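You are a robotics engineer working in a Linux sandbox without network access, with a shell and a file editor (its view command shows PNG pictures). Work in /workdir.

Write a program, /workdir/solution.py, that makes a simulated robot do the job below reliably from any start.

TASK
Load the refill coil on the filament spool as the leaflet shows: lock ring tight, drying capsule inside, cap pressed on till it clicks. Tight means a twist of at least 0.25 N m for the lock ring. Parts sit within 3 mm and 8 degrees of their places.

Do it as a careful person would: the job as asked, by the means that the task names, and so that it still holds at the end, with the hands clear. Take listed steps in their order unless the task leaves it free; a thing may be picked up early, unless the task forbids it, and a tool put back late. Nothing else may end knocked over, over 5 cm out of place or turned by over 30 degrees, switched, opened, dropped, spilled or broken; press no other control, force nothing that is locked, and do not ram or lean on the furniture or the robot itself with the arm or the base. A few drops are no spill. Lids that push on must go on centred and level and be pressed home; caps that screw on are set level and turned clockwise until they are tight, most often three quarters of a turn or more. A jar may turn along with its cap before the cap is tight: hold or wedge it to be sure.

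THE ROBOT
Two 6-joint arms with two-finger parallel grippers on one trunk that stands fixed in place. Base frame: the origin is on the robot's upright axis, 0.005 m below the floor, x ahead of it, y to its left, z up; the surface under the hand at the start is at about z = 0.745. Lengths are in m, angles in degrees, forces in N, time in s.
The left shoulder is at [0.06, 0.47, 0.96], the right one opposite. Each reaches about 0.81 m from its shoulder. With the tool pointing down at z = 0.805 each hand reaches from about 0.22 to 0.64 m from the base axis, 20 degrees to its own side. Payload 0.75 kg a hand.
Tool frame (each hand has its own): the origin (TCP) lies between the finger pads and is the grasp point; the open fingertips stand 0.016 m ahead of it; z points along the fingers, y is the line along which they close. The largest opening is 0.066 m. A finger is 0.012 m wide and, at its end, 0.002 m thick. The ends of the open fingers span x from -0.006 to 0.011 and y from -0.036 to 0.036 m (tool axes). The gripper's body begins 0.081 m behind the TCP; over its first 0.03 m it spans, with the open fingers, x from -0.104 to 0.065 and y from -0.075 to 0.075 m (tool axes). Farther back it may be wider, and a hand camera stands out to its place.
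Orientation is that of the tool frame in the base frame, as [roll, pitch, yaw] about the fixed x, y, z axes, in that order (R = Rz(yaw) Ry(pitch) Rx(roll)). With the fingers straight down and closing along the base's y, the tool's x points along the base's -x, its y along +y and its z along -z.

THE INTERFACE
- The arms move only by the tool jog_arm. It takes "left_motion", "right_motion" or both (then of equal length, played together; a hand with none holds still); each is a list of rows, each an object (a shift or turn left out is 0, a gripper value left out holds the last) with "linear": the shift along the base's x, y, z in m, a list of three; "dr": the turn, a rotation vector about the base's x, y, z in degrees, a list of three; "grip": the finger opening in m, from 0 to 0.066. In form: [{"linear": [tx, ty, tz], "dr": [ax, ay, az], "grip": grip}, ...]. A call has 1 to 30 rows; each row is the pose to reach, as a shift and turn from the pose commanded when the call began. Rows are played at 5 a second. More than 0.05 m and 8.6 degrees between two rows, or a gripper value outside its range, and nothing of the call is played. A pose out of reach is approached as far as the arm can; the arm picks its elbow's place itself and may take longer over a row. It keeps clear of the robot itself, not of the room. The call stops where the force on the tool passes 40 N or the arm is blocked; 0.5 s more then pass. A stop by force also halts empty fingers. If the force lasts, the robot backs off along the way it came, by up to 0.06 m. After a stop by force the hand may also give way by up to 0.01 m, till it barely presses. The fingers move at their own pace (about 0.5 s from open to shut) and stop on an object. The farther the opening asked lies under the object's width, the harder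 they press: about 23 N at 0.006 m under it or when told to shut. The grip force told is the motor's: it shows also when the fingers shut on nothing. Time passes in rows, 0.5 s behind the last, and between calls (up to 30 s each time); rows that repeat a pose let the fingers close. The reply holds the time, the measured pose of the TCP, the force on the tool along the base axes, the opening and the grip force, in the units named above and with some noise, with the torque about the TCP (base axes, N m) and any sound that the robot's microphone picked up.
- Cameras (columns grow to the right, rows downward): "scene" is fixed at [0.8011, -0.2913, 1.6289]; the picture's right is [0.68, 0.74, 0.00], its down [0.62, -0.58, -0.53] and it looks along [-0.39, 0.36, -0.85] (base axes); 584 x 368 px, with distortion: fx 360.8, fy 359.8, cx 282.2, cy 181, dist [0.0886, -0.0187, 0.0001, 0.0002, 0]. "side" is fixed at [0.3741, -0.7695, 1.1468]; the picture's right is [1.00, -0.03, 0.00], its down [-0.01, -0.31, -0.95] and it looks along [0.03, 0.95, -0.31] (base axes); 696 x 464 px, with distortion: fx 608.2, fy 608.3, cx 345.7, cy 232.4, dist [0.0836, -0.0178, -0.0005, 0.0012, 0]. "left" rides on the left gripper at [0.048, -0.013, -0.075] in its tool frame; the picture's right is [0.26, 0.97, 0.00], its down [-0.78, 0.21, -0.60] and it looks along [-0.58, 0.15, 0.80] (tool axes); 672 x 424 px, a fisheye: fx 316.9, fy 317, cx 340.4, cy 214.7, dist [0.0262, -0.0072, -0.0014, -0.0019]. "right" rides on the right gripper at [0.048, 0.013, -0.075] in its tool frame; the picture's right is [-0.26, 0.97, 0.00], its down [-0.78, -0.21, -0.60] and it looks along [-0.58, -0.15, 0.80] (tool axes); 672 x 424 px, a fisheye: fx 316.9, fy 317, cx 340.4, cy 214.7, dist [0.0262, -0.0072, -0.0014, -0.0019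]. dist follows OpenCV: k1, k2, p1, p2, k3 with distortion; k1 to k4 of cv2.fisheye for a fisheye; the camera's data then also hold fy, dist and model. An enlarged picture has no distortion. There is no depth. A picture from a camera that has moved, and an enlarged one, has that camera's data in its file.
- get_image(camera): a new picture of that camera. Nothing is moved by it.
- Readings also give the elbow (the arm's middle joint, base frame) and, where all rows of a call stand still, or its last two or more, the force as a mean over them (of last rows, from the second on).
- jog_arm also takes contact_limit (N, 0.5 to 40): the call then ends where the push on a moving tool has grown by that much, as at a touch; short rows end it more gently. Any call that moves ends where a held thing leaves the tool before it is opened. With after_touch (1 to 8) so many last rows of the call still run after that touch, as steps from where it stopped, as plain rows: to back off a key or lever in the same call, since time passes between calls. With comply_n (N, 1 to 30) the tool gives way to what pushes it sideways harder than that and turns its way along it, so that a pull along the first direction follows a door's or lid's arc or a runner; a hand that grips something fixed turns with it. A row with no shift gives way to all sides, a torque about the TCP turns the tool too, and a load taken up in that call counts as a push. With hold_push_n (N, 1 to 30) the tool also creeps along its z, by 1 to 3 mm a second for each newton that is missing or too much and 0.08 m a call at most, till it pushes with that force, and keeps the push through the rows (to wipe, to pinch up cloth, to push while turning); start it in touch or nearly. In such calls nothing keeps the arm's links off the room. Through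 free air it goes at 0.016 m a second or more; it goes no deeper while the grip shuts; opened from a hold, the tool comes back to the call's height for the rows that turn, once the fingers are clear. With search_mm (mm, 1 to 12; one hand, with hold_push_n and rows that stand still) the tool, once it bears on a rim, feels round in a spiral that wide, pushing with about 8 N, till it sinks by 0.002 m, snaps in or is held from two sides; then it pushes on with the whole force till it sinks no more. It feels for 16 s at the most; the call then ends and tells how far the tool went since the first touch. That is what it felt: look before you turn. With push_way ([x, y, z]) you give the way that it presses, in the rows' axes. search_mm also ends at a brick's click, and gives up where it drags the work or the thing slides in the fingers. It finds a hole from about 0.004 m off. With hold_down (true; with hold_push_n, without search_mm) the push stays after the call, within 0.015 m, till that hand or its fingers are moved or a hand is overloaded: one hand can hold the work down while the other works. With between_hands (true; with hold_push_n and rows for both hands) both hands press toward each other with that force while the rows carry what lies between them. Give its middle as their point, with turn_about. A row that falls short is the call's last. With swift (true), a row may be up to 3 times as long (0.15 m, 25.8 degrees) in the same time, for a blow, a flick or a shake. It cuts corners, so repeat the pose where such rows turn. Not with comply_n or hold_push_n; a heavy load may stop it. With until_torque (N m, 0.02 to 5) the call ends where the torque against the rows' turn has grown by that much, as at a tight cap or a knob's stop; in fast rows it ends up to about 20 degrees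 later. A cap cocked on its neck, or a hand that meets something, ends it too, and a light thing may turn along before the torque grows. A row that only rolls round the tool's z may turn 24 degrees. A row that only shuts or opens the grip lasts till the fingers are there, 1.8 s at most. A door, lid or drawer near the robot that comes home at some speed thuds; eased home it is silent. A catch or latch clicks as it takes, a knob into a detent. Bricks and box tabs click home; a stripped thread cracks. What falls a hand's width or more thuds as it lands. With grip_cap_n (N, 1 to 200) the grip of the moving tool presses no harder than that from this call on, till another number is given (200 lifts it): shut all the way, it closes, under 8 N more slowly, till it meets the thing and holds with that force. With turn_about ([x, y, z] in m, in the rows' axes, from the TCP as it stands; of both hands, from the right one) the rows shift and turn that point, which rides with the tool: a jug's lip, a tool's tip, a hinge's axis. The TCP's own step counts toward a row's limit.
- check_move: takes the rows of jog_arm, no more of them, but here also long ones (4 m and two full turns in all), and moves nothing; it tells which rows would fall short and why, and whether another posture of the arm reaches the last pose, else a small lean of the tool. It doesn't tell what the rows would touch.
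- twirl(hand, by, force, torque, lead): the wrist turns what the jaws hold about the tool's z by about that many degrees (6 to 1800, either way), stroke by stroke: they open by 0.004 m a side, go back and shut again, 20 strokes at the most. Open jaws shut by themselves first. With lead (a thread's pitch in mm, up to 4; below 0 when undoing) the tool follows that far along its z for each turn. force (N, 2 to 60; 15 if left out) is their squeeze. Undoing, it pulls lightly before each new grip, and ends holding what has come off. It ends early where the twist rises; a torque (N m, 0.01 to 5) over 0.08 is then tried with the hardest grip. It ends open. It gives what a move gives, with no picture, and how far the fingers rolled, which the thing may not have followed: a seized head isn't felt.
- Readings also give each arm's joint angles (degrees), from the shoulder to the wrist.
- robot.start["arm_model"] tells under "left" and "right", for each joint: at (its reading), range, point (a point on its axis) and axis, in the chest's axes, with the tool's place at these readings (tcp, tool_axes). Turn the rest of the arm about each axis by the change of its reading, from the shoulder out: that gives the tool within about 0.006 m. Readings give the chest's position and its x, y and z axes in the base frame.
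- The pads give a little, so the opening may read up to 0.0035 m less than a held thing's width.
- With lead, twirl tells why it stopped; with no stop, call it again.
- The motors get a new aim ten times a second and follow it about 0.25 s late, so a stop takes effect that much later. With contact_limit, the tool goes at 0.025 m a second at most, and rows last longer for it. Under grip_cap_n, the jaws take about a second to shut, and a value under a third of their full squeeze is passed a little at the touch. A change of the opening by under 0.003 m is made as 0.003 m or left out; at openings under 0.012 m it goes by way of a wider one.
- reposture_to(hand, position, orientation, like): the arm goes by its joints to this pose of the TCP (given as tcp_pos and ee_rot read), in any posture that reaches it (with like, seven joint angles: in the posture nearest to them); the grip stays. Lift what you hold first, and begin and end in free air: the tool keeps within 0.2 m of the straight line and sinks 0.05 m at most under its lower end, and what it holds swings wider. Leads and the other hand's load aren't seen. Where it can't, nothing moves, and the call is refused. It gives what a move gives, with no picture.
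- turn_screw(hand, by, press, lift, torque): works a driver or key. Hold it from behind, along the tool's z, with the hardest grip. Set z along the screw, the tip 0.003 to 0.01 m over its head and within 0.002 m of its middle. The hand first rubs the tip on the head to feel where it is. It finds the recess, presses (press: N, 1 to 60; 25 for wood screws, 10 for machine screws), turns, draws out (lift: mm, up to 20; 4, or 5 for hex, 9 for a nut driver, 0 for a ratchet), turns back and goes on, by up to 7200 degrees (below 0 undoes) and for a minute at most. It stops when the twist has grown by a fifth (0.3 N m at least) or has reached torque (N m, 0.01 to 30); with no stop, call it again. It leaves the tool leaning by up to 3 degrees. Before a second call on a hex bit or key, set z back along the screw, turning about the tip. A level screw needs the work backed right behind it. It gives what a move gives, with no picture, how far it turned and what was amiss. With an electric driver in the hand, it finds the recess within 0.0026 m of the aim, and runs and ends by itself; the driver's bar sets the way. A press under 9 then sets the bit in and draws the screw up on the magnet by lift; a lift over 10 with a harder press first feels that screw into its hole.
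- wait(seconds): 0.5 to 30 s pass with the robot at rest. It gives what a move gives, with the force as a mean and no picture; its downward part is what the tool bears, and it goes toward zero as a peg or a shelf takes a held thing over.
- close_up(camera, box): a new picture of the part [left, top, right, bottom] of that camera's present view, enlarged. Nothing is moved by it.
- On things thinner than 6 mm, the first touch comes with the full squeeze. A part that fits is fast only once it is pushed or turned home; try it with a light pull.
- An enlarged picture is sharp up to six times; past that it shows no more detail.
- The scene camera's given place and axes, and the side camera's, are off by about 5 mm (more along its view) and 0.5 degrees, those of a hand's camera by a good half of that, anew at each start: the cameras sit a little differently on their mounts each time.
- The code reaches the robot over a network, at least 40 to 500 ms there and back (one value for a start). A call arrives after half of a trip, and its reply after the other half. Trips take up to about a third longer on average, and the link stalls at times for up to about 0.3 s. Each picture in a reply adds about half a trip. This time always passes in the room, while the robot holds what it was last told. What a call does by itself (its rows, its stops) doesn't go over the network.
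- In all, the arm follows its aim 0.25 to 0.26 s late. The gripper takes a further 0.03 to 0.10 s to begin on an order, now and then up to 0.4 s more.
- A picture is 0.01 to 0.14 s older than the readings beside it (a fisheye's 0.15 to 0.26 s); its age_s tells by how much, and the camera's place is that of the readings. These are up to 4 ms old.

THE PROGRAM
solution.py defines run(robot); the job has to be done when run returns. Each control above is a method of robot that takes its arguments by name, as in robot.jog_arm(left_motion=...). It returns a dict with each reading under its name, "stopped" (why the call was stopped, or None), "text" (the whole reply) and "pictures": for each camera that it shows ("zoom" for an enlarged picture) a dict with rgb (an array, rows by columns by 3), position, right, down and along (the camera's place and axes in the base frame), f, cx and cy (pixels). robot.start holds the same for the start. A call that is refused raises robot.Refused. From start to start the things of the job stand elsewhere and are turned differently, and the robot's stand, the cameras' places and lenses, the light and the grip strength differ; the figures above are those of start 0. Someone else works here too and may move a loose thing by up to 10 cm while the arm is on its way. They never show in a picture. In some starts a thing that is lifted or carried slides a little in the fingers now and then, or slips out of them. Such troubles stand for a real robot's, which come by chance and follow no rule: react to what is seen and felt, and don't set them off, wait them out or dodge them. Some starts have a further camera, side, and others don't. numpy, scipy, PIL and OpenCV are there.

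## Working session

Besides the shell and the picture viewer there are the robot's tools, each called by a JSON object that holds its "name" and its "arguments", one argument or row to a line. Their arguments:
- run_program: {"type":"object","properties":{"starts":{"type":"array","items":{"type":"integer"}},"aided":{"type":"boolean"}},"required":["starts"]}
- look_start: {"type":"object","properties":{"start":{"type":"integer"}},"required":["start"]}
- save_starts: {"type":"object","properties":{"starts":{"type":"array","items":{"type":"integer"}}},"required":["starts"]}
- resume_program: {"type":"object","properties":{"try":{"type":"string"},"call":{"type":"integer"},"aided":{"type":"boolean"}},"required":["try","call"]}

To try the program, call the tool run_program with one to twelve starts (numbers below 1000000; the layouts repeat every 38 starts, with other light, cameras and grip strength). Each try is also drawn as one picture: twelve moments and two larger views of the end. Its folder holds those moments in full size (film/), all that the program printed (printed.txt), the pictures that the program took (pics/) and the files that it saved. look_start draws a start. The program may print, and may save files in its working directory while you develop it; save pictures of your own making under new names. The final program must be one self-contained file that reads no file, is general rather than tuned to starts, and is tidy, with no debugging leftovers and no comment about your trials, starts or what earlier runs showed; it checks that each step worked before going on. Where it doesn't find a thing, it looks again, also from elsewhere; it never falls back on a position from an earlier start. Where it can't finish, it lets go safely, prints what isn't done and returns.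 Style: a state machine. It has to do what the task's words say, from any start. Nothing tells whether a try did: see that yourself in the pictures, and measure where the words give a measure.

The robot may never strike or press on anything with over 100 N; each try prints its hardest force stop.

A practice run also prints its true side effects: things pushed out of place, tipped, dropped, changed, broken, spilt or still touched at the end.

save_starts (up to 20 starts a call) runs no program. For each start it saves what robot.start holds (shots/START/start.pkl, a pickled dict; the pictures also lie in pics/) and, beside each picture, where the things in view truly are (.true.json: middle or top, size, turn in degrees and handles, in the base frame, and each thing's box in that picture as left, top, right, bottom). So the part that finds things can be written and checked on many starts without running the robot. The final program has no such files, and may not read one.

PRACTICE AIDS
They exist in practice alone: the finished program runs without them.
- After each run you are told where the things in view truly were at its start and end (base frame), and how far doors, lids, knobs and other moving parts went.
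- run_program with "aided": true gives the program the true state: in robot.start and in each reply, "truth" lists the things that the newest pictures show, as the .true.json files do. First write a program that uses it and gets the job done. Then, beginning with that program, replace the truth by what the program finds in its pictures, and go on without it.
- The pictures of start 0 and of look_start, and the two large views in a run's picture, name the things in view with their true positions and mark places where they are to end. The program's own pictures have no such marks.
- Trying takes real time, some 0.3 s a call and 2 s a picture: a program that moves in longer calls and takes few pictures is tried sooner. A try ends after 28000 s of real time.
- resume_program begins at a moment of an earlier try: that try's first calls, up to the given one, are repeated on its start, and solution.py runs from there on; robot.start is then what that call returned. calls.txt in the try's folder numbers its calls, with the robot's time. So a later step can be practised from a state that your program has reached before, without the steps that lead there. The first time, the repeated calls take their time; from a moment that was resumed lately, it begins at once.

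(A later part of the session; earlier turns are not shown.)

```bash
cd /workdir && cat src/a_base.py src/c_search.py src/f_bench.py
```

```text
"""Loads a refill coil on the filament spool: coil, flange, lock ring, drying capsule, cap.

All parts are bodies of revolution. They are found by colour and outline, and measured by fitting
their edges in the hand cameras. The arms are steered joint by joint, allowing for their play.
A state machine (class Job) runs the steps and checks each one before the next.
"""
import itertools
from contextlib import suppress
from dataclasses import dataclass

import cv2
import numpy as np
from scipy import ndimage
from scipy.optimize import least_squares
from scipy.spatial.transform import Rotation

MM = 1e-3
DEG = np.pi / 180
X, Y, UP = np.eye(3)
FLAT = X + Y


class Setback(Exception):
    """A step did not go as it should."""


# ---------------------------------------------------------------------------------------------
# Geometry
# ---------------------------------------------------------------------------------------------

def norm(v):
    return np.linalg.norm(v, axis=-1)


def unit(v):
    return v / (norm(v)[..., None] + 1e-12)


def ramp(x, low, high):
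    """0 at low, 1 at high, clipped beyond them."""
    return np.clip((x - low) / (high - low), 0, 1)


def turn(vector):
    return Rotation.from_rotvec(vector).as_matrix()


def turn_vector(matrix):
    return Rotation.from_matrix(matrix).as_rotvec()


def angle_between(a, b):
    return np.arctan2(norm(np.cross(a, b)), a @ b)


def swing(a, b):
    """The shortest turn that takes direction a to direction b."""
    axis = np.cross(a, b)
    if norm(axis) < 1e-9:
        axis = np.cross(a, X if abs(a[0]) < 0.9 else Y)
    return turn(unit(axis) * angle_between(a, b))


def spin(axis, angle):
    """The turn, or the batch of turns, by angle about an axis."""
    return turn(np.multiply.outer(angle, axis))


def grid(*spans):
    return np.stack(np.meshgrid(*spans, indexing="ij"), -1).reshape(-1, len(spans))


class Pose:
    """A place p and axes R, or a batch of them.

    For a part, p is the middle of its foot and z its own axis.
    """

    def __init__(self, p=(0, 0, 0), R=None):
        self.p = np.array(p, float)
        self.R = np.eye(3) if R is None else np.array(R, float)

    def __matmul__(self, other):
        return Pose((self.R @ other.p[..., None])[..., 0] + self.p, self.R @ other.R)

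    def __getitem__(self, index):
        return Pose(self.p[index], self.R[index])

    @staticmethod
    def batch(poses):
        return Pose(np.concatenate([pose.p.reshape(-1, 3) for pose in poses]),
                    np.concatenate([pose.R.reshape(-1, 3, 3) for pose in poses]))

    @property
    def axis(self):
        return self.R[..., 2]

    def inverse(self):
        return Pose(-self.R.T @ self.p, self.R.T)

    def apply(self, points):
        place = self.p[:, None] if self.p.ndim > 1 else self.p
        return np.asarray(points, float) @ np.swapaxes(self.R, -1, -2) + place

    def local(self, points):
        return (np.asarray(points, float) - self.p) @ self.R

    def at(self, height):
        return self.p + height * self.axis

    def shifted(self, shift):
        return Pose(self.p + shift, self.R)

    def turned(self, R, about):
        return Pose(R @ (self.p - about) + about, R @ self.R)

    def toward(self, other, share):
        """The pose, or the batch of poses, that share of the way to the other one."""
        return Pose(self.p + np.multiply.outer(share, other.p - self.p),
                    spin(turn_vector(other.R @ self.R.T), share) @ self.R)


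# ---------------------------------------------------------------------------------------------
# Finding things
# ---------------------------------------------------------------------------------------------

MAP_CELL = 2.5 * MM
MAP = np.stack(np.meshgrid(np.arange(0.12, 0.85, MAP_CELL), np.arange(-0.7, 0.7, MAP_CELL), [0],
                           indexing="ij"), -1)[:, :, 0]


def likely_places(views, shape, colour, level):
    """The places on a level where the views show a patch like this thing, the best first."""
    total, count = 0, 0
    for view in views:
        uv = view.project(MAP + UP * level)
        shown = view.shows(uv)
        total, count = total + shown * sample(likeness(view.rgb, colour), uv), count + shown
    off = norm(grid(range(-40, 41), range(-40, 41))).reshape(81, 81) * MAP_CELL
    inside = (shape.section == colour).any(0).take((off / shape.CELL).astype(int), mode="clip")
    outside = np.abs(off - max(shape.radius + 15 * MM, 45 * MM)) < 8 * MM
    score = cv2.filter2D(total / np.maximum(count, 1), -1,
                         inside / inside.sum() - outside / outside.sum())
    peaks = (score > 0.12) & (score == ndimage.maximum_filter(score, 31))
    return MAP[peaks][np.argsort(-score[peaks])]


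def resting(shape, place, lean=0, heading=0):
    """The pose of a shape that rests on a place with its axis leaning that way."""
    R = spin(UP, heading) @ spin(Y, lean)
    rise = abs(np.cos(lean)) * shape.pivot[2] + np.sin(lean) * shape.radius
    return Pose(place + rise * UP - R @ shape.pivot, R)


def squared(pose):
    """The same pose of a body of revolution, with its y axis level."""
    axis = pose.axis
    return Pose(pose.p, spin(UP, np.arctan2(axis[1], axis[0])) @ spin(Y, angle_between(axis, UP)))


class SceneCamera:
    def __init__(self, robot):
        self.robot = robot
        self.whole = View(robot.start["pictures"]["scene"])

    def look(self, at=None):
        """The camera's whole view, or a close one of these points."""
        return take_picture(self.robot, "scene", None if at is None else self.whole.box_round(at))


class Lookout:
    """A camera at rest, the scene's or a parked hand's, with the shift that corrects its place."""

    def __init__(self, camera):
        self.camera = camera
        self.shift = np.zeros(3)

    def look(self, at=None):
        view = self.camera.look(None if at is None else at - self.shift)
        view.pose = view.pose.shifted(self.shift)
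        return view


# ---------------------------------------------------------------------------------------------
# What is known of the bench
# ---------------------------------------------------------------------------------------------

class Bench:
    """The spool, the parts and the arms, and the looks that keep their poses up to date."""
    LIKELY, SURE = 0.42, 0.62               # certainties of a find
    ON_BOARD = np.array([5, 5, 0.03]) * MM  # the spread of a guess that is known to stand on it

    def __init__(self, robot):
        self.arms = [Arm(robot, "left"), Arm(robot, "right")]
        self.lookouts = [Lookout(camera) for camera in (SceneCamera(robot), *self.arms)]
        self.parts = parts_in_order()
        self.mounted = []
        self.level = 0.75       # of the board: as the task gives it, until it has been measured
        self.spool = None
        self.surveyed = None    # the spool as it was found before the arms were calibrated
        self.board = None
        self.sightings = []

    @property
    def loose(self):
        return [part for part in self.parts if part not in self.mounted]

    @property
    def stack(self):
        """The shape of the spool with all that is on it."""
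        return SPOOL.with_parts([(part.shape, part.seat) for part in self.mounted])

    @property
    def deck(self):
        """The uppermost wide thing of the spool: its shape, colour and height."""
        for part in reversed(self.mounted):
            if not part.small:
                return part.shape, part.colour, part.seat + part.patch
        return WHEEL, DARK, 4 * MM

    @property
    def top(self):
        return max([SPOOL.height] + [part.seat + part.shape.height for part in self.mounted])

    @property
    def carry_level(self):
        return self.level + self.top + 20 * MM

    @property
    def safe_height(self):
        """At this height of the tool an empty hand is clear of everything on the board."""
        tops = [pose.apply(shape.hull())[:, 2].max() for shape, pose in self.bodies()]
        return max([self.carry_level, *tops]) + 35 * MM

    @property
    def holder(self):
        """The capsule's holder, which is a part of the board."""
        return Obstacle(Pose(self.board.apply(Board.HOLDER)), 15 * MM, 14 * MM)

    def on_spool(self, height):
        return self.spool.shifted(UP * height)

    def on_stem(self, part):
        return norm((part.pose.apply(part.shape.pivot) - self.spool.p) * FLAT) < (
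            22 * MM if part.grip_offset else 10 * MM) and part.pose.axis[2] > 0.8

    def obstacles(self, taken):
        found = [Obstacle(pose, shape.radius, shape.height) for shape, pose in self.bodies(taken)]
        return found + [Obstacle(self.spool, SPOOL.radius, self.deck[2] - 10 * MM),
                        Obstacle(self.spool, 0, STEM.height - 20 * MM)]

    def room(self, part, places):
        """How much room a part would have round it at these places."""
        distances = [thing.distance(places) for thing in self.obstacles(part)]
        return np.min(distances, axis=0) - part.size

    def bodies(self, but=None):
        """The shapes and poses of the loose parts."""
        return [(part.shape, part.pose) for part in self.loose
                if part is not but and part.pose is not None]

    def blockers(self, part, pose):
        """What may hide some of a part at this pose."""
        found = self.bodies(but=part)
        if part.has_holder and pose.axis[2] > 0.9:
            found.append((HOLDER, Pose(pose.p * FLAT + UP * self.level)))
        return found + [(self.stack, self.spool)]

    # Searching

    def search_spool(self, camera):
        """Looks for the spool anywhere in a camera's view."""
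        shape, colour, height = self.deck
        for place in likely_places([camera.look()], shape, colour, self.level + height)[:5]:
            found = self.see_stack(camera, Pose(place + UP * self.level), 12 * MM)
            if found is not None:
                return found
        return None

    def stances(self, part, place):
        """The poses that a part may be in if its colour shows at this place."""
        away = (place - self.spool.p) * FLAT
        near = norm(away) < SPOOL.radius + part.shape.radius + 15 * MM
        levels = [0, self.deck[2]] if near and part.small else [0]
        leans = [(0, 0)] if part.reversible else [(0, 0), (np.pi, 0)]
        if part.small:
            leans += [(90 * DEG, heading) for heading in SPINS[::3]]
        elif near:
            leans += [(lean * DEG, np.arctan2(away[1], away[0])) for lean in (20, 40, 60)]
        poses = [resting(part.shape, place * FLAT + UP * (self.level + level), *lean)
                 for level in levels for lean in leans if norm(away) > STEM.radius]
        middle = part.shape.middle_of(part.colour)
        poses = [pose.shifted((place - pose.at(middle)) * FLAT) for pose in poses]
        if norm(away) < SPOOL.radius:
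            poses += [self.on_spool(h) for h in np.arange(part.seat, self.top + 5 * MM, 10 * MM)]
        return poses

    def best_stance(self, part, views, poses):
        """A fit for each view, from that one of these poses which suits the views best."""
        trials = [[fit(part.shape, [view], pose, np.array([10, 10, 5]) * MM, 10 * DEG,
                       self.blockers(part, pose)) for view in views] for pose in poses]
        return max(trials, key=lambda fits: sum(found.merit for found in fits))

    def search(self, part, cameras, views):
        """Looks for a part anywhere in these views, and keeps the surest find so far."""
        ground = self.level + self.deck[2] * (norm(MAP - self.spool.p * FLAT) < SPOOL.radius + 0.01)
        places = [*likely_places(views, part.shape, part.colour, ground[..., None] + part.patch)]
        if part.colour == self.deck[1]:
            places = [p for p in places if norm(p - self.spool.p * FLAT) > 1.3 * SPOOL.radius]
        for place in places[:3] + [self.spool.p * FLAT] * part.handled:
            around = Pose(place + UP * self.level)
            close = [camera.look(around.apply(part.shape.hull(45 * MM)))
                     for camera, view in zip(cameras, views) if view.shows(view.project(around.p))]
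            trust = 0.8 if any(norm(place - other) < 0.04 for other in part.doubted) else 1
            fits = self.best_stance(part, close, self.stances(part, place))
            for found in sorted(fits, key=lambda found: -found.certainty ** 4 / found.error):
                if trust * found.certainty > max(part.certainty, self.LIKELY):
                    part.pose, part.certainty = found.pose, trust * found.certainty
                if part.certainty > self.SURE:
                    return

    # Measuring

    def onlookers(self, busy):
        """The cameras that stay at rest while this arm works."""
        return [lookout for lookout in self.lookouts[::-1] if lookout.camera is not busy]

    def see_stack(self, camera, guess, spread):
        """The spool's pose as a camera finds it near the guess, if it does."""
        view = camera.look(guess.apply(self.stack.hull(2 * np.max(spread))))
        found = fit(self.stack, [view], guess, spread, 3 * np.max(spread), self.bodies())
        dev_fit("stack", [view], found, guess)  # DEV
        if found.good(0.5) and not self.mounted:
            stem = fit(STEM, [view], found.pose, 0.5 * MM, 0.3 * DEG, self.bodies())
            dev_log("  stem support", stem.support, stem.count)  # DEV
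            if not stem.good(0.35, 15):
                return None
        return found.pose if found.good(0.5) else None

    def see_stem(self, arm):
        """Measures the spool's place by its stem from close by. Returns whether that worked."""
        view = arm.look(self.on_spool(0.03).apply(STEM.hull(12 * MM) * (1, 1, 0.7)))
        blockers = self.bodies() + [(part.shape, self.on_spool(part.seat)) for part in self.mounted]
        found = fit(STEM, [view], self.spool, 2 * MM, 0.1 * DEG, blockers)
        dev_fit("stem", [view], found, self.spool)  # DEV
        if found.good(0.5, 60):
            self.spool = Pose(found.pose.at(STEM.height) - UP * STEM.height)
        return found.good(0.5, 60)

    def align(self, lookouts, spread=ON_BOARD):
        """Corrects these cameras' places, so that they show the spool where it was measured."""
        for lookout in lookouts:
            found = self.see_stack(lookout, Pose(self.spool.p * FLAT + UP * self.level), spread)
            if found is not None:
                lookout.shift += self.spool.p * FLAT + UP * self.level - found.p

    def watch_spool(self, cameras):
        """Looks whether the spool has been moved, and where to. Returns whether it was seen."""
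        for widely, camera in itertools.product((False, True), cameras):
            guess = self.search_spool(camera) if widely else self.spool
            found = guess and self.see_stack(camera, Pose(guess.p * FLAT + UP * self.level),
                                             self.ON_BOARD)
            if found:
                if norm((found.p - self.spool.p) * FLAT) > 2.5 * MM:
                    self.spool = Pose(found.p)
                return True
        return False

    def see_board(self):
        """Measures how the board is turned about the place where the spool stood first."""
        origin = self.spool.p + (self.board.p - self.surveyed.p) * FLAT
        views = [lookout.look() for lookout in self.lookouts]
        trials = [[fit(Board(), [view], Pose(origin, spin(UP, angle)), 2 * MM, DEG)
                   for view in views] for angle in np.arange(-16, 17, 2) * DEG]
        fits = max(trials, key=lambda fits: sum(found.count for found in fits))
        for view, found in zip(views, fits): dev_fit("work board", [view], found, self.spool); dev_log("   turn", turn_vector(found.pose.R)[2] / DEG)  # DEV
        best = max(fits, key=lambda found: found.count)
        self.board = Pose(origin, spin(UP, turn_vector(best.pose.R)[2]))

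    def examine(self, arm, part):
        """Finds out with a hand's camera how a part lies. Returns whether it is there."""
        view = arm.look(part.pose.apply(part.shape.hull(30 * MM)))
        found, = self.best_stance(part, [view], [part.pose] + self.stances(part, part.place))
        if found.certainty > self.LIKELY:
            part.pose = found.pose
        return found.certainty > self.LIKELY

    def see(self, arm, part, guesses, spread, lean):
        """Measures a part with a hand's camera. Returns whether it is near one of the guesses."""
        view = arm.look(np.vstack([guess.apply(part.shape.hull(3 * spread)) for guess in guesses]))
        fits = [fit(part.shape, [view], guess, spread, lean, self.blockers(part, guess))
                for guess in guesses]
        found = max(fits, key=lambda found: found.merit)
        dev_fit(part.name, [view], found, guesses[0])  # DEV
        if found.good():
            part.pose = found.pose
        return found.good()

    # Calibrating the arms

    def find_fingers(self, arm, views):
        """Measures how the camera sits on the hand, from views given in the tool frame."""
        found = fit(Fingers(arm.opening), views, Pose(), 2.5 * MM, 0.3 * DEG)
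        dev_fit("fingers", views, found)  # DEV
        if not found.good(0.35):
            raise Setback(f"the {arm.side} camera does not show the fingers")
        arm.mount = Pose(Fingers.pivot - found.pose.apply(Fingers.pivot))

    def sight_spool(self, arm, view, spread):
        """Measures the bare spool with a hand's camera, to learn from it about the arm."""
        rough = fit(SPOOL, [view], self.spool, spread, 6 * spread)
        dev_fit("spool", [view], rough)  # DEV
        pose = rough.pose if rough.good(0.55) else self.search_spool(arm)
        if pose is None:
            raise Setback("the spool is not where it was")
        views = [arm.look(pose.apply(shape.hull(5 * MM))) for shape in (SPOOL, STEM)]
        found = fit(SPOOL, views, pose, 1.5 * MM, 0.7 * DEG)
        dev_fit("spool", views, found)  # DEV
        if found.good(0.5):
            self.sightings.append((arm, arm.read, (arm.tool @ arm.mount).inverse() @ found.pose))

    def calibrate(self):
        """Finds the joints' offsets and the spool's place that agree best with all sightings."""
        doubt = np.r_[[15 * MM] * 3, np.tile(np.array([2, 1, 1, 4, 2, 3, 0.3, 0.3, 0.3]) * DEG, 2)]
        tips = [arm.mount.apply(Fingers.pivot) for arm in self.arms]

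        def misses(x):
            self.spool = self.surveyed.shifted(x[:3] * doubt[:3])
            for arm, tip, values in zip(self.arms, tips, (x * doubt)[3:].reshape(2, 9)):
                R = turn(values[6:])
                arm.offsets, arm.mount = values[:6], Pose(tip - R @ Fingers.pivot, R)
            found = [x]
            for arm, read, seen in self.sightings:
                pose = arm.chain.tool(read + arm.offsets) @ arm.mount @ seen
                found += [(pose.at(0.06) - self.spool.at(0.06)) / (0.5 * MM),
                          pose.axis[:2] / (0.2 * DEG)]
            return np.concatenate(found)

        left = misses(least_squares(misses, np.zeros(len(doubt)), loss="soft_l1", f_scale=2).x)
        dev_log("calib", self.spool.p / MM, [a.offsets / DEG for a in self.arms], left[21:].std(), abs(left).max())  # DEV
        self.level = self.spool.p[2]
        if np.abs(left[3:]).max() > 6:
            raise Setback("the spool has moved while it was measured")
```

```bash
cd /workdir && cat src/d_arm.py; cat fake.py zz_drop2.py zz_full.py
```

```text
# ---------------------------------------------------------------------------------------------
# Arms
# ---------------------------------------------------------------------------------------------

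WIDE_OPEN = 66 * MM


class Chain:
    """The links and joints of one arm."""
    UPPER_ARM, FOREARM, HAND = 0.30585, 0.3, 0.1997
    ELBOW_SET = 11.227 * DEG
    LOWEST = np.array([-150, -90, 28, -150, 11, -155]) * DEG
    HIGHEST = np.array([150, 64, 168, 150, 118, 155]) * DEG

    def __init__(self, shoulder):
        self.shoulder = np.array(shoulder, float)

    def links(self, q):
        """The joints' axes, a point on each axis, and the tool's pose."""
        waist = spin(UP, q[0])
        forearm = waist @ spin(Y, q[1] + q[2])
        rolled = forearm @ spin(UP, q[3])
        R = rolled @ spin(Y, q[4]) @ spin(UP, q[5])
        elbow = self.shoulder + self.UPPER_ARM * waist @ spin(Y, q[1] + self.ELBOW_SET)[:, 2]
        wrist = elbow + self.FOREARM * forearm[:, 2]
        axes = np.array([UP, waist[:, 1], waist[:, 1], forearm[:, 2], rolled[:, 1], R[:, 2]])
        points = np.array([self.shoulder, self.shoulder, elbow, wrist, wrist, wrist])
        return axes, points, Pose(wrist + self.HAND * R[:, 2], R)

    def tool(self, q):
        return self.links(q)[2]

    def slopes(self, q, point):
        """How a point that rides with the tool shifts and turns as each joint turns."""
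        axes, points, _ = self.links(q)
        return np.hstack([np.cross(axes, point - points), axes]).T

    def overhang(self, q):
        """How far out from the shoulder the wrist is."""
        return (self.UPPER_ARM * np.sin(q[1] + self.ELBOW_SET)
                + self.FOREARM * np.sin(q[1] + q[2]))

    def joints(self, tool):
        """The joint angles for a tool pose, or for a batch of them."""
        wrist = tool.at(-self.HAND) - self.shoulder
        upper, fore = self.UPPER_ARM, self.FOREARM
        bend = np.arccos(np.clip((norm(wrist) ** 2 - upper ** 2 - fore ** 2) / (2 * upper * fore),
                                 -1, 1))
        waist = np.arctan2(wrist[..., 1], wrist[..., 0])
        shoulder = (np.arctan2(norm(wrist[..., :2]), wrist[..., 2])
                    - np.arctan2(fore * np.sin(bend), upper + fore * np.cos(bend)))
        W = spin(Y, -shoulder - bend) @ spin(UP, -waist) @ tool.R
        return np.stack([waist, shoulder - self.ELBOW_SET, bend + self.ELBOW_SET,
                         np.arctan2(W[..., 1, 2], W[..., 0, 2]),
                         np.arccos(np.clip(W[..., 2, 2], -1, 1)),
                         np.arctan2(W[..., 2, 1], -W[..., 2, 0])], axis=-1)

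    def room(self, q):
        """How far the joint nearest to the end of its working range is from that end."""
        return np.minimum(q - self.LOWEST, self.HIGHEST - q).min(-1)


def eased(rows):
    """Shares of a way for so many rows, with a gentle start and a gentler end."""
    time = np.arange(1, rows + 1) / rows
    return 1 - (1 - time ** 1.7) ** 2


class Arm:
    """One arm with its gripper and camera.

    Joint angles and tool poses are the true ones: the readings plus the offsets that were
    measured with the camera. Each joint trails its aim by a lag that depends on the way it last
    moved; the aims allow for it, and each free move measures it anew.
    """
    STIFFNESS = np.array([150, 290, 270, 100, 170, 10])     # N m for each radian
    LEAST_MOVE = np.array([0.02, 0.02, 0.05, 1, 0.8, 1]) * DEG
    LEARNING = np.array([0.15, 0.4, 0.3, 0.05, 0.08, 0.05])
    LIFTS = 1.96                                            # N m of load on the shoulder
    LEEWAY = np.array([0.15 * MM, 0.15 * MM, 0.8 * MM, 0.7 * DEG, 0.7 * DEG, 2 * DEG])

    def __init__(self, robot, side):
        self.robot, self.side = robot, side
        mirror = 1 if side == "right" else -1
        self.signs = np.array([mirror, 1, 1, mirror, 1, mirror])
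        self.chain = Chain((0.06, -0.47 * mirror, 0.96))
        self.rest = Pose(self.chain.shoulder + (0.32, 0.04 * mirror, 0.07),
                         spin(UP, mirror * 65 * DEG) @ spin(Y, 140 * DEG))
        self.offsets = np.zeros(6)
        self.mount = Pose()
        self.extra_lag = np.zeros((3, 6))
        self.load, self.load_point = 0, np.zeros(3)     # upward force on a point of the tool
        self.clicks = 0
        self.note(robot.start)
        self.aim = self.read.copy()
        self.aim_known = False
        self.grip = WIDE_OPEN
        self.camera = View(robot.start["pictures"][side])
        self.camera.pose = self.tool.inverse() @ self.camera.pose

    def note(self, reply):
        """Takes the readings from a reply."""
        def reading(name):
            return np.array(reply[f"{self.side}_{name}"], float)

        angles = np.delete(reading("joint angles"), 2) * self.signs * DEG
        place = self.chain.tool(angles).p
        slopes = self.chain.slopes(angles, place)[:3]
        self.read = angles + slopes.T @ np.linalg.solve(slopes @ slopes.T + 0.003 * np.eye(3),
                                                        reading("tcp_pos") - place)
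        self.opening = float(reading("grip_width"))
        self.force = reading("mean force" if f"{self.side}_mean force" in reply else "force")
        self.torque = reading("ft_torque")
        self.clicks += any(line.startswith("heard") and ("snap" in line or "click" in line)
                           for line in reply["text"].splitlines())

    @property
    def q(self):
        return self.read + self.offsets

    @property
    def tool(self):
        return self.chain.tool(self.q)

    def lag(self, q, ways):
        """By how much each joint stands off its aim after moving these ways."""
        overhang = max(self.chain.overhang(q), 0.15)
        sag = np.array([0, 3 * overhang - 0.24, 0.47, 0, 0.08, 0.02])
        play = np.array([0.1, 1.6 * overhang, 0.28, 0.12, 0.1, 0.06])
        torques = self.load * self.chain.slopes(q, self.chain.tool(q).apply(self.load_point))[2]
        return ((sag - ways * play) * DEG + torques / self.STIFFNESS
                + self.extra_lag[ways, np.arange(6)])

    def paced(self, aims):
        """The aims, with more of them put in where a step is too long for one row."""
        steps = [self.aim]
        for aim in aims:
            start, end = self.chain.tool(steps[-1]), self.chain.tool(aim)
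            rows = 1 + int(max(norm(end.p - start.p) / 0.04,
                               norm(turn_vector(end.R @ start.R.T)) / (7 * DEG)))
            steps.extend(np.linspace(steps[-1], aim, rows + 1)[1:])
        return steps[1:]

    def send(self, aims, **options):
        """Plays the aims as rows."""
        aims = self.paced(aims)
        for first in range(0, len(aims), 30):
            start = self.chain.tool(self.aim)
            poses = [self.chain.tool(aim) for aim in aims[first:first + 30]]
            rows = [{"linear": (pose.p - start.p).tolist(),
                     "dr": (turn_vector(pose.R @ start.R.T) / DEG).tolist(),
                     "grip": float(self.grip)} for pose in poses]
            reply = self.robot.jog_arm(**{f"{self.side}_motion": rows}, **options)
            self.note(reply)
            self.aim = aims[first + len(rows) - 1]
            dev_reply(self, reply)  # DEV
            if reply["stopped"] or "out of reach" in reply["text"]:
                self.aim, self.aim_known = self.read.copy(), False
                raise Setback(f"the {self.side} arm stopped: {reply['stopped'] or 'out of reach'}")

    def follow(self, path, free=True, **options):
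        """Moves through these joint angles, one row each; free tells that nothing is touched."""
        aims, start, last, ways = [], self.q, self.q, np.zeros(6, int)
        for q in path:
            moved = np.abs(q - last) > self.LEAST_MOVE
            ways = np.where(moved, np.sign(q - last), ways).astype(int)
            last = np.where(moved, q, last)
            aims.append(q - self.offsets - self.lag(q, ways))
        self.send(aims + 2 * aims[-1:], **options)
        if free:
            surprise = np.clip(self.q - path[-1], -0.5 * DEG, 0.5 * DEG)
            telling = np.abs(path[-1] - start) > 0.5 * DEG
            self.extra_lag[ways, np.arange(6)] += self.LEARNING * surprise * telling
            self.extra_lag[0] = self.extra_lag[1:].mean(0)

    def renew_aim(self):
        """Sets the motors' aim outright, so that it is known again. Needs free air."""
        self.aim = self.read - self.lag(self.q, 0)
        pose = self.chain.tool(self.aim)
        angles = Rotation.from_matrix(pose.R).as_euler("xyz", degrees=True)
        self.note(self.robot.reposture_to(hand=self.side, position=pose.p.tolist(),
                                          orientation=angles.tolist()))
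        self.aim_known = True

    def travel(self, goal):
        """Goes through free air to a tool pose, by the joints, never lower than either end."""
        if not self.aim_known:
            self.renew_aim()
        start = self.q
        way = self.chain.joints(goal) - start
        poses = [self.chain.tool(start + share * way) for share in np.linspace(0, 1, 11)]
        pace = max(max(norm(b.p - a.p) / 0.022, norm(turn_vector(b.R @ a.R.T)) / (4 * DEG))
                   for a, b in zip(poses, poses[1:]))
        rows = 3 + int(max(10 * pace, np.abs(way).max() / (5 * DEG)))
        path = start + np.outer(eased(rows), way)
        for q in path:
            place = self.chain.tool(q).p
            dip = max(0, min(poses[0].p[2], goal.p[2]) - place[2])
            q[1] -= dip / norm((place - self.chain.shoulder)[:2])
        self.follow(path)

    def sparing(self, path, point):
        """The same move of a point on the tool, made with as few of the big joints as will do."""
        slopes = self.chain.slopes(path[-1], point) / self.LEEWAY[:, None]
        for still in ([0, 1, 2], [0, 2], [1, 2], [0], [2]):
            moving = np.setdiff1d(np.arange(6), still)
            change = np.zeros_like(path)
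            change[:, still] = self.q[still] - path[:, still]
            change[:, moving] = -change @ slopes.T @ np.linalg.pinv(slopes[:, moving]).T
            if norm(change @ slopes.T).max() < 1:
                return path + change
        return path

    def glide(self, goal, speed=0.05, free=True, point=(0, 0, 0), **options):
        """Goes straight to a tool pose at about that speed, minding most this point of the tool."""
        start = self.tool
        turning = max(norm(turn_vector(goal.R @ start.R.T)),
                      np.abs(self.chain.joints(goal) - self.q).max())
        rows = 3 + int(max(5 * norm(goal.p - start.p) / speed, turning / (3.5 * DEG)))
        path = self.chain.joints(start.toward(goal, eased(rows)))
        self.follow(self.sparing(path, goal.apply(point)), free, **options)

    def rise_to(self, height):
        """Goes straight up, as far toward that height as the arm reaches."""
        steps = self.tool.shifted(np.outer(np.arange(0, height - self.tool.p[2], MM), UP))
        if len(steps.p) > 3:
            steps.R = np.tile(steps.R, (len(steps.p), 1, 1))
            reached = np.cumprod(self.chain.room(self.chain.joints(steps)) > -8 * DEG).sum()
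            self.glide(steps[max(reached - 1, 0)], 0.08, free=False)

    def burden(self, weight, place):
        """A weight at a place as a share of what the shoulder can lift. It can lower more."""
        return weight * norm((place - self.chain.shoulder) * FLAT) / self.LIFTS

    def way_in(self, weight, place):
        """The shift that brings a weight from a place to where the shoulder can lift it."""
        burden = self.burden(weight, place)
        return (self.chain.shoulder - place) * FLAT * (1 - 0.96 / burden if burden > 1 else 0)

    def tuck(self):
        """Brings a load up and in by the elbow and the wrist, to where the shoulder can lift it."""
        raised = self.q
        raised[2] = max(raised[2] - 22 * DEG, 26 * DEG)
        tucked = raised.copy()
        tucked[3:] = 0, np.pi - raised[1] - raised[2], raised[3] + raised[5]
        for goal in (raised, tucked):
            self.follow(self.q + np.outer(eased(18), goal - self.q), free=False)

    def park(self):
        if norm(self.tool.p - self.rest.p) > 0.02:
            self.grip = WIDE_OPEN
            self.travel(self.rest)

    def set_grip(self, opening, **options):
        self.grip = float(np.clip(opening, 0, WIDE_OPEN))
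        self.send([self.aim] * 4, **options)

    def look(self, at=None):
        """A view from the hand's camera: the whole one, or a close one of these points."""
        box = None if at is None else self.camera.box_round((self.tool @ self.mount).local(at))
        view = take_picture(self.robot, self.side, box)
        view.pose = self.tool @ self.mount @ self.chain.tool(self.read).inverse() @ view.pose
        self.hide_fingers(view)
        return view

    def hide_fingers(self, view):
        for piece in Fingers(self.opening).pieces(margin=1):
            view.cover(self.tool.apply(piece))
from lib import *
from dev import *
class FakeRobot:
    class Refused(Exception): pass
    def __init__(s,n): s.start=start(n)
def world(n):
    job=Job(FakeRobot(n));b=job.bench;T=truth(n)
    sp=T['spool half'];b.level=sp['foot_top_z'][0];b.spool=Pose([*sp['centre'][:2],b.level]);b.board=Pose(b.spool.p,spin(UP,(T["spool half"]["yaw"]+90)*DEG))
    for p in b.parts:
        if p.name in T: p.pose=Pose([*T[p.name]['centre'][:2],b.level])
    return job,b,job.planner

import time
class DropJob(Job):
    def __init__(s, robot):
        super().__init__(robot)
        s.rng = np.random.default_rng(int(time.time() * 1000) % 100000)
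        s.dropped = {}
    def hover(s):
        n = s.dropped.get(s.part.name, 0)
        if n < 1 and s.move.stopover is None:
            s.dropped[s.part.name] = n + 1; arm = s.arm
            goal = s.tool_for(s.bench.carry_level - s.target.p[2])
            q0, q1 = arm.q, arm.chain.joints(goal)
            mid = arm.chain.tool(q0 + (q1 - q0) * s.rng.uniform(0.3, 1))
            arm.travel(mid); arm.set_grip(WIDE_OPEN); s.robot.wait(seconds=3); s.robot.get_image(camera='scene')
            t = DEV['truth'].get(s.part.name)
            raise Setback('test drop %s: %s %s' % (s.part.name, (t['centre'] - s.bench.spool.p) / MM // 1, t['tilt']))
        super().hover()
    def next_part(s):
        if len(s.bench.mounted) == 2:
            s.park(); s.robot.get_image(camera='scene')
            print('TWO DONE', [DEV['truth'][p.name]['tilt'] for p in s.bench.loose]); return None
        return super().next_part()
def run(robot): dev_run(lambda r: DropJob(r).run(), robot)
def run(robot): dev_run(lambda r: Job(r).run(), robot)
```

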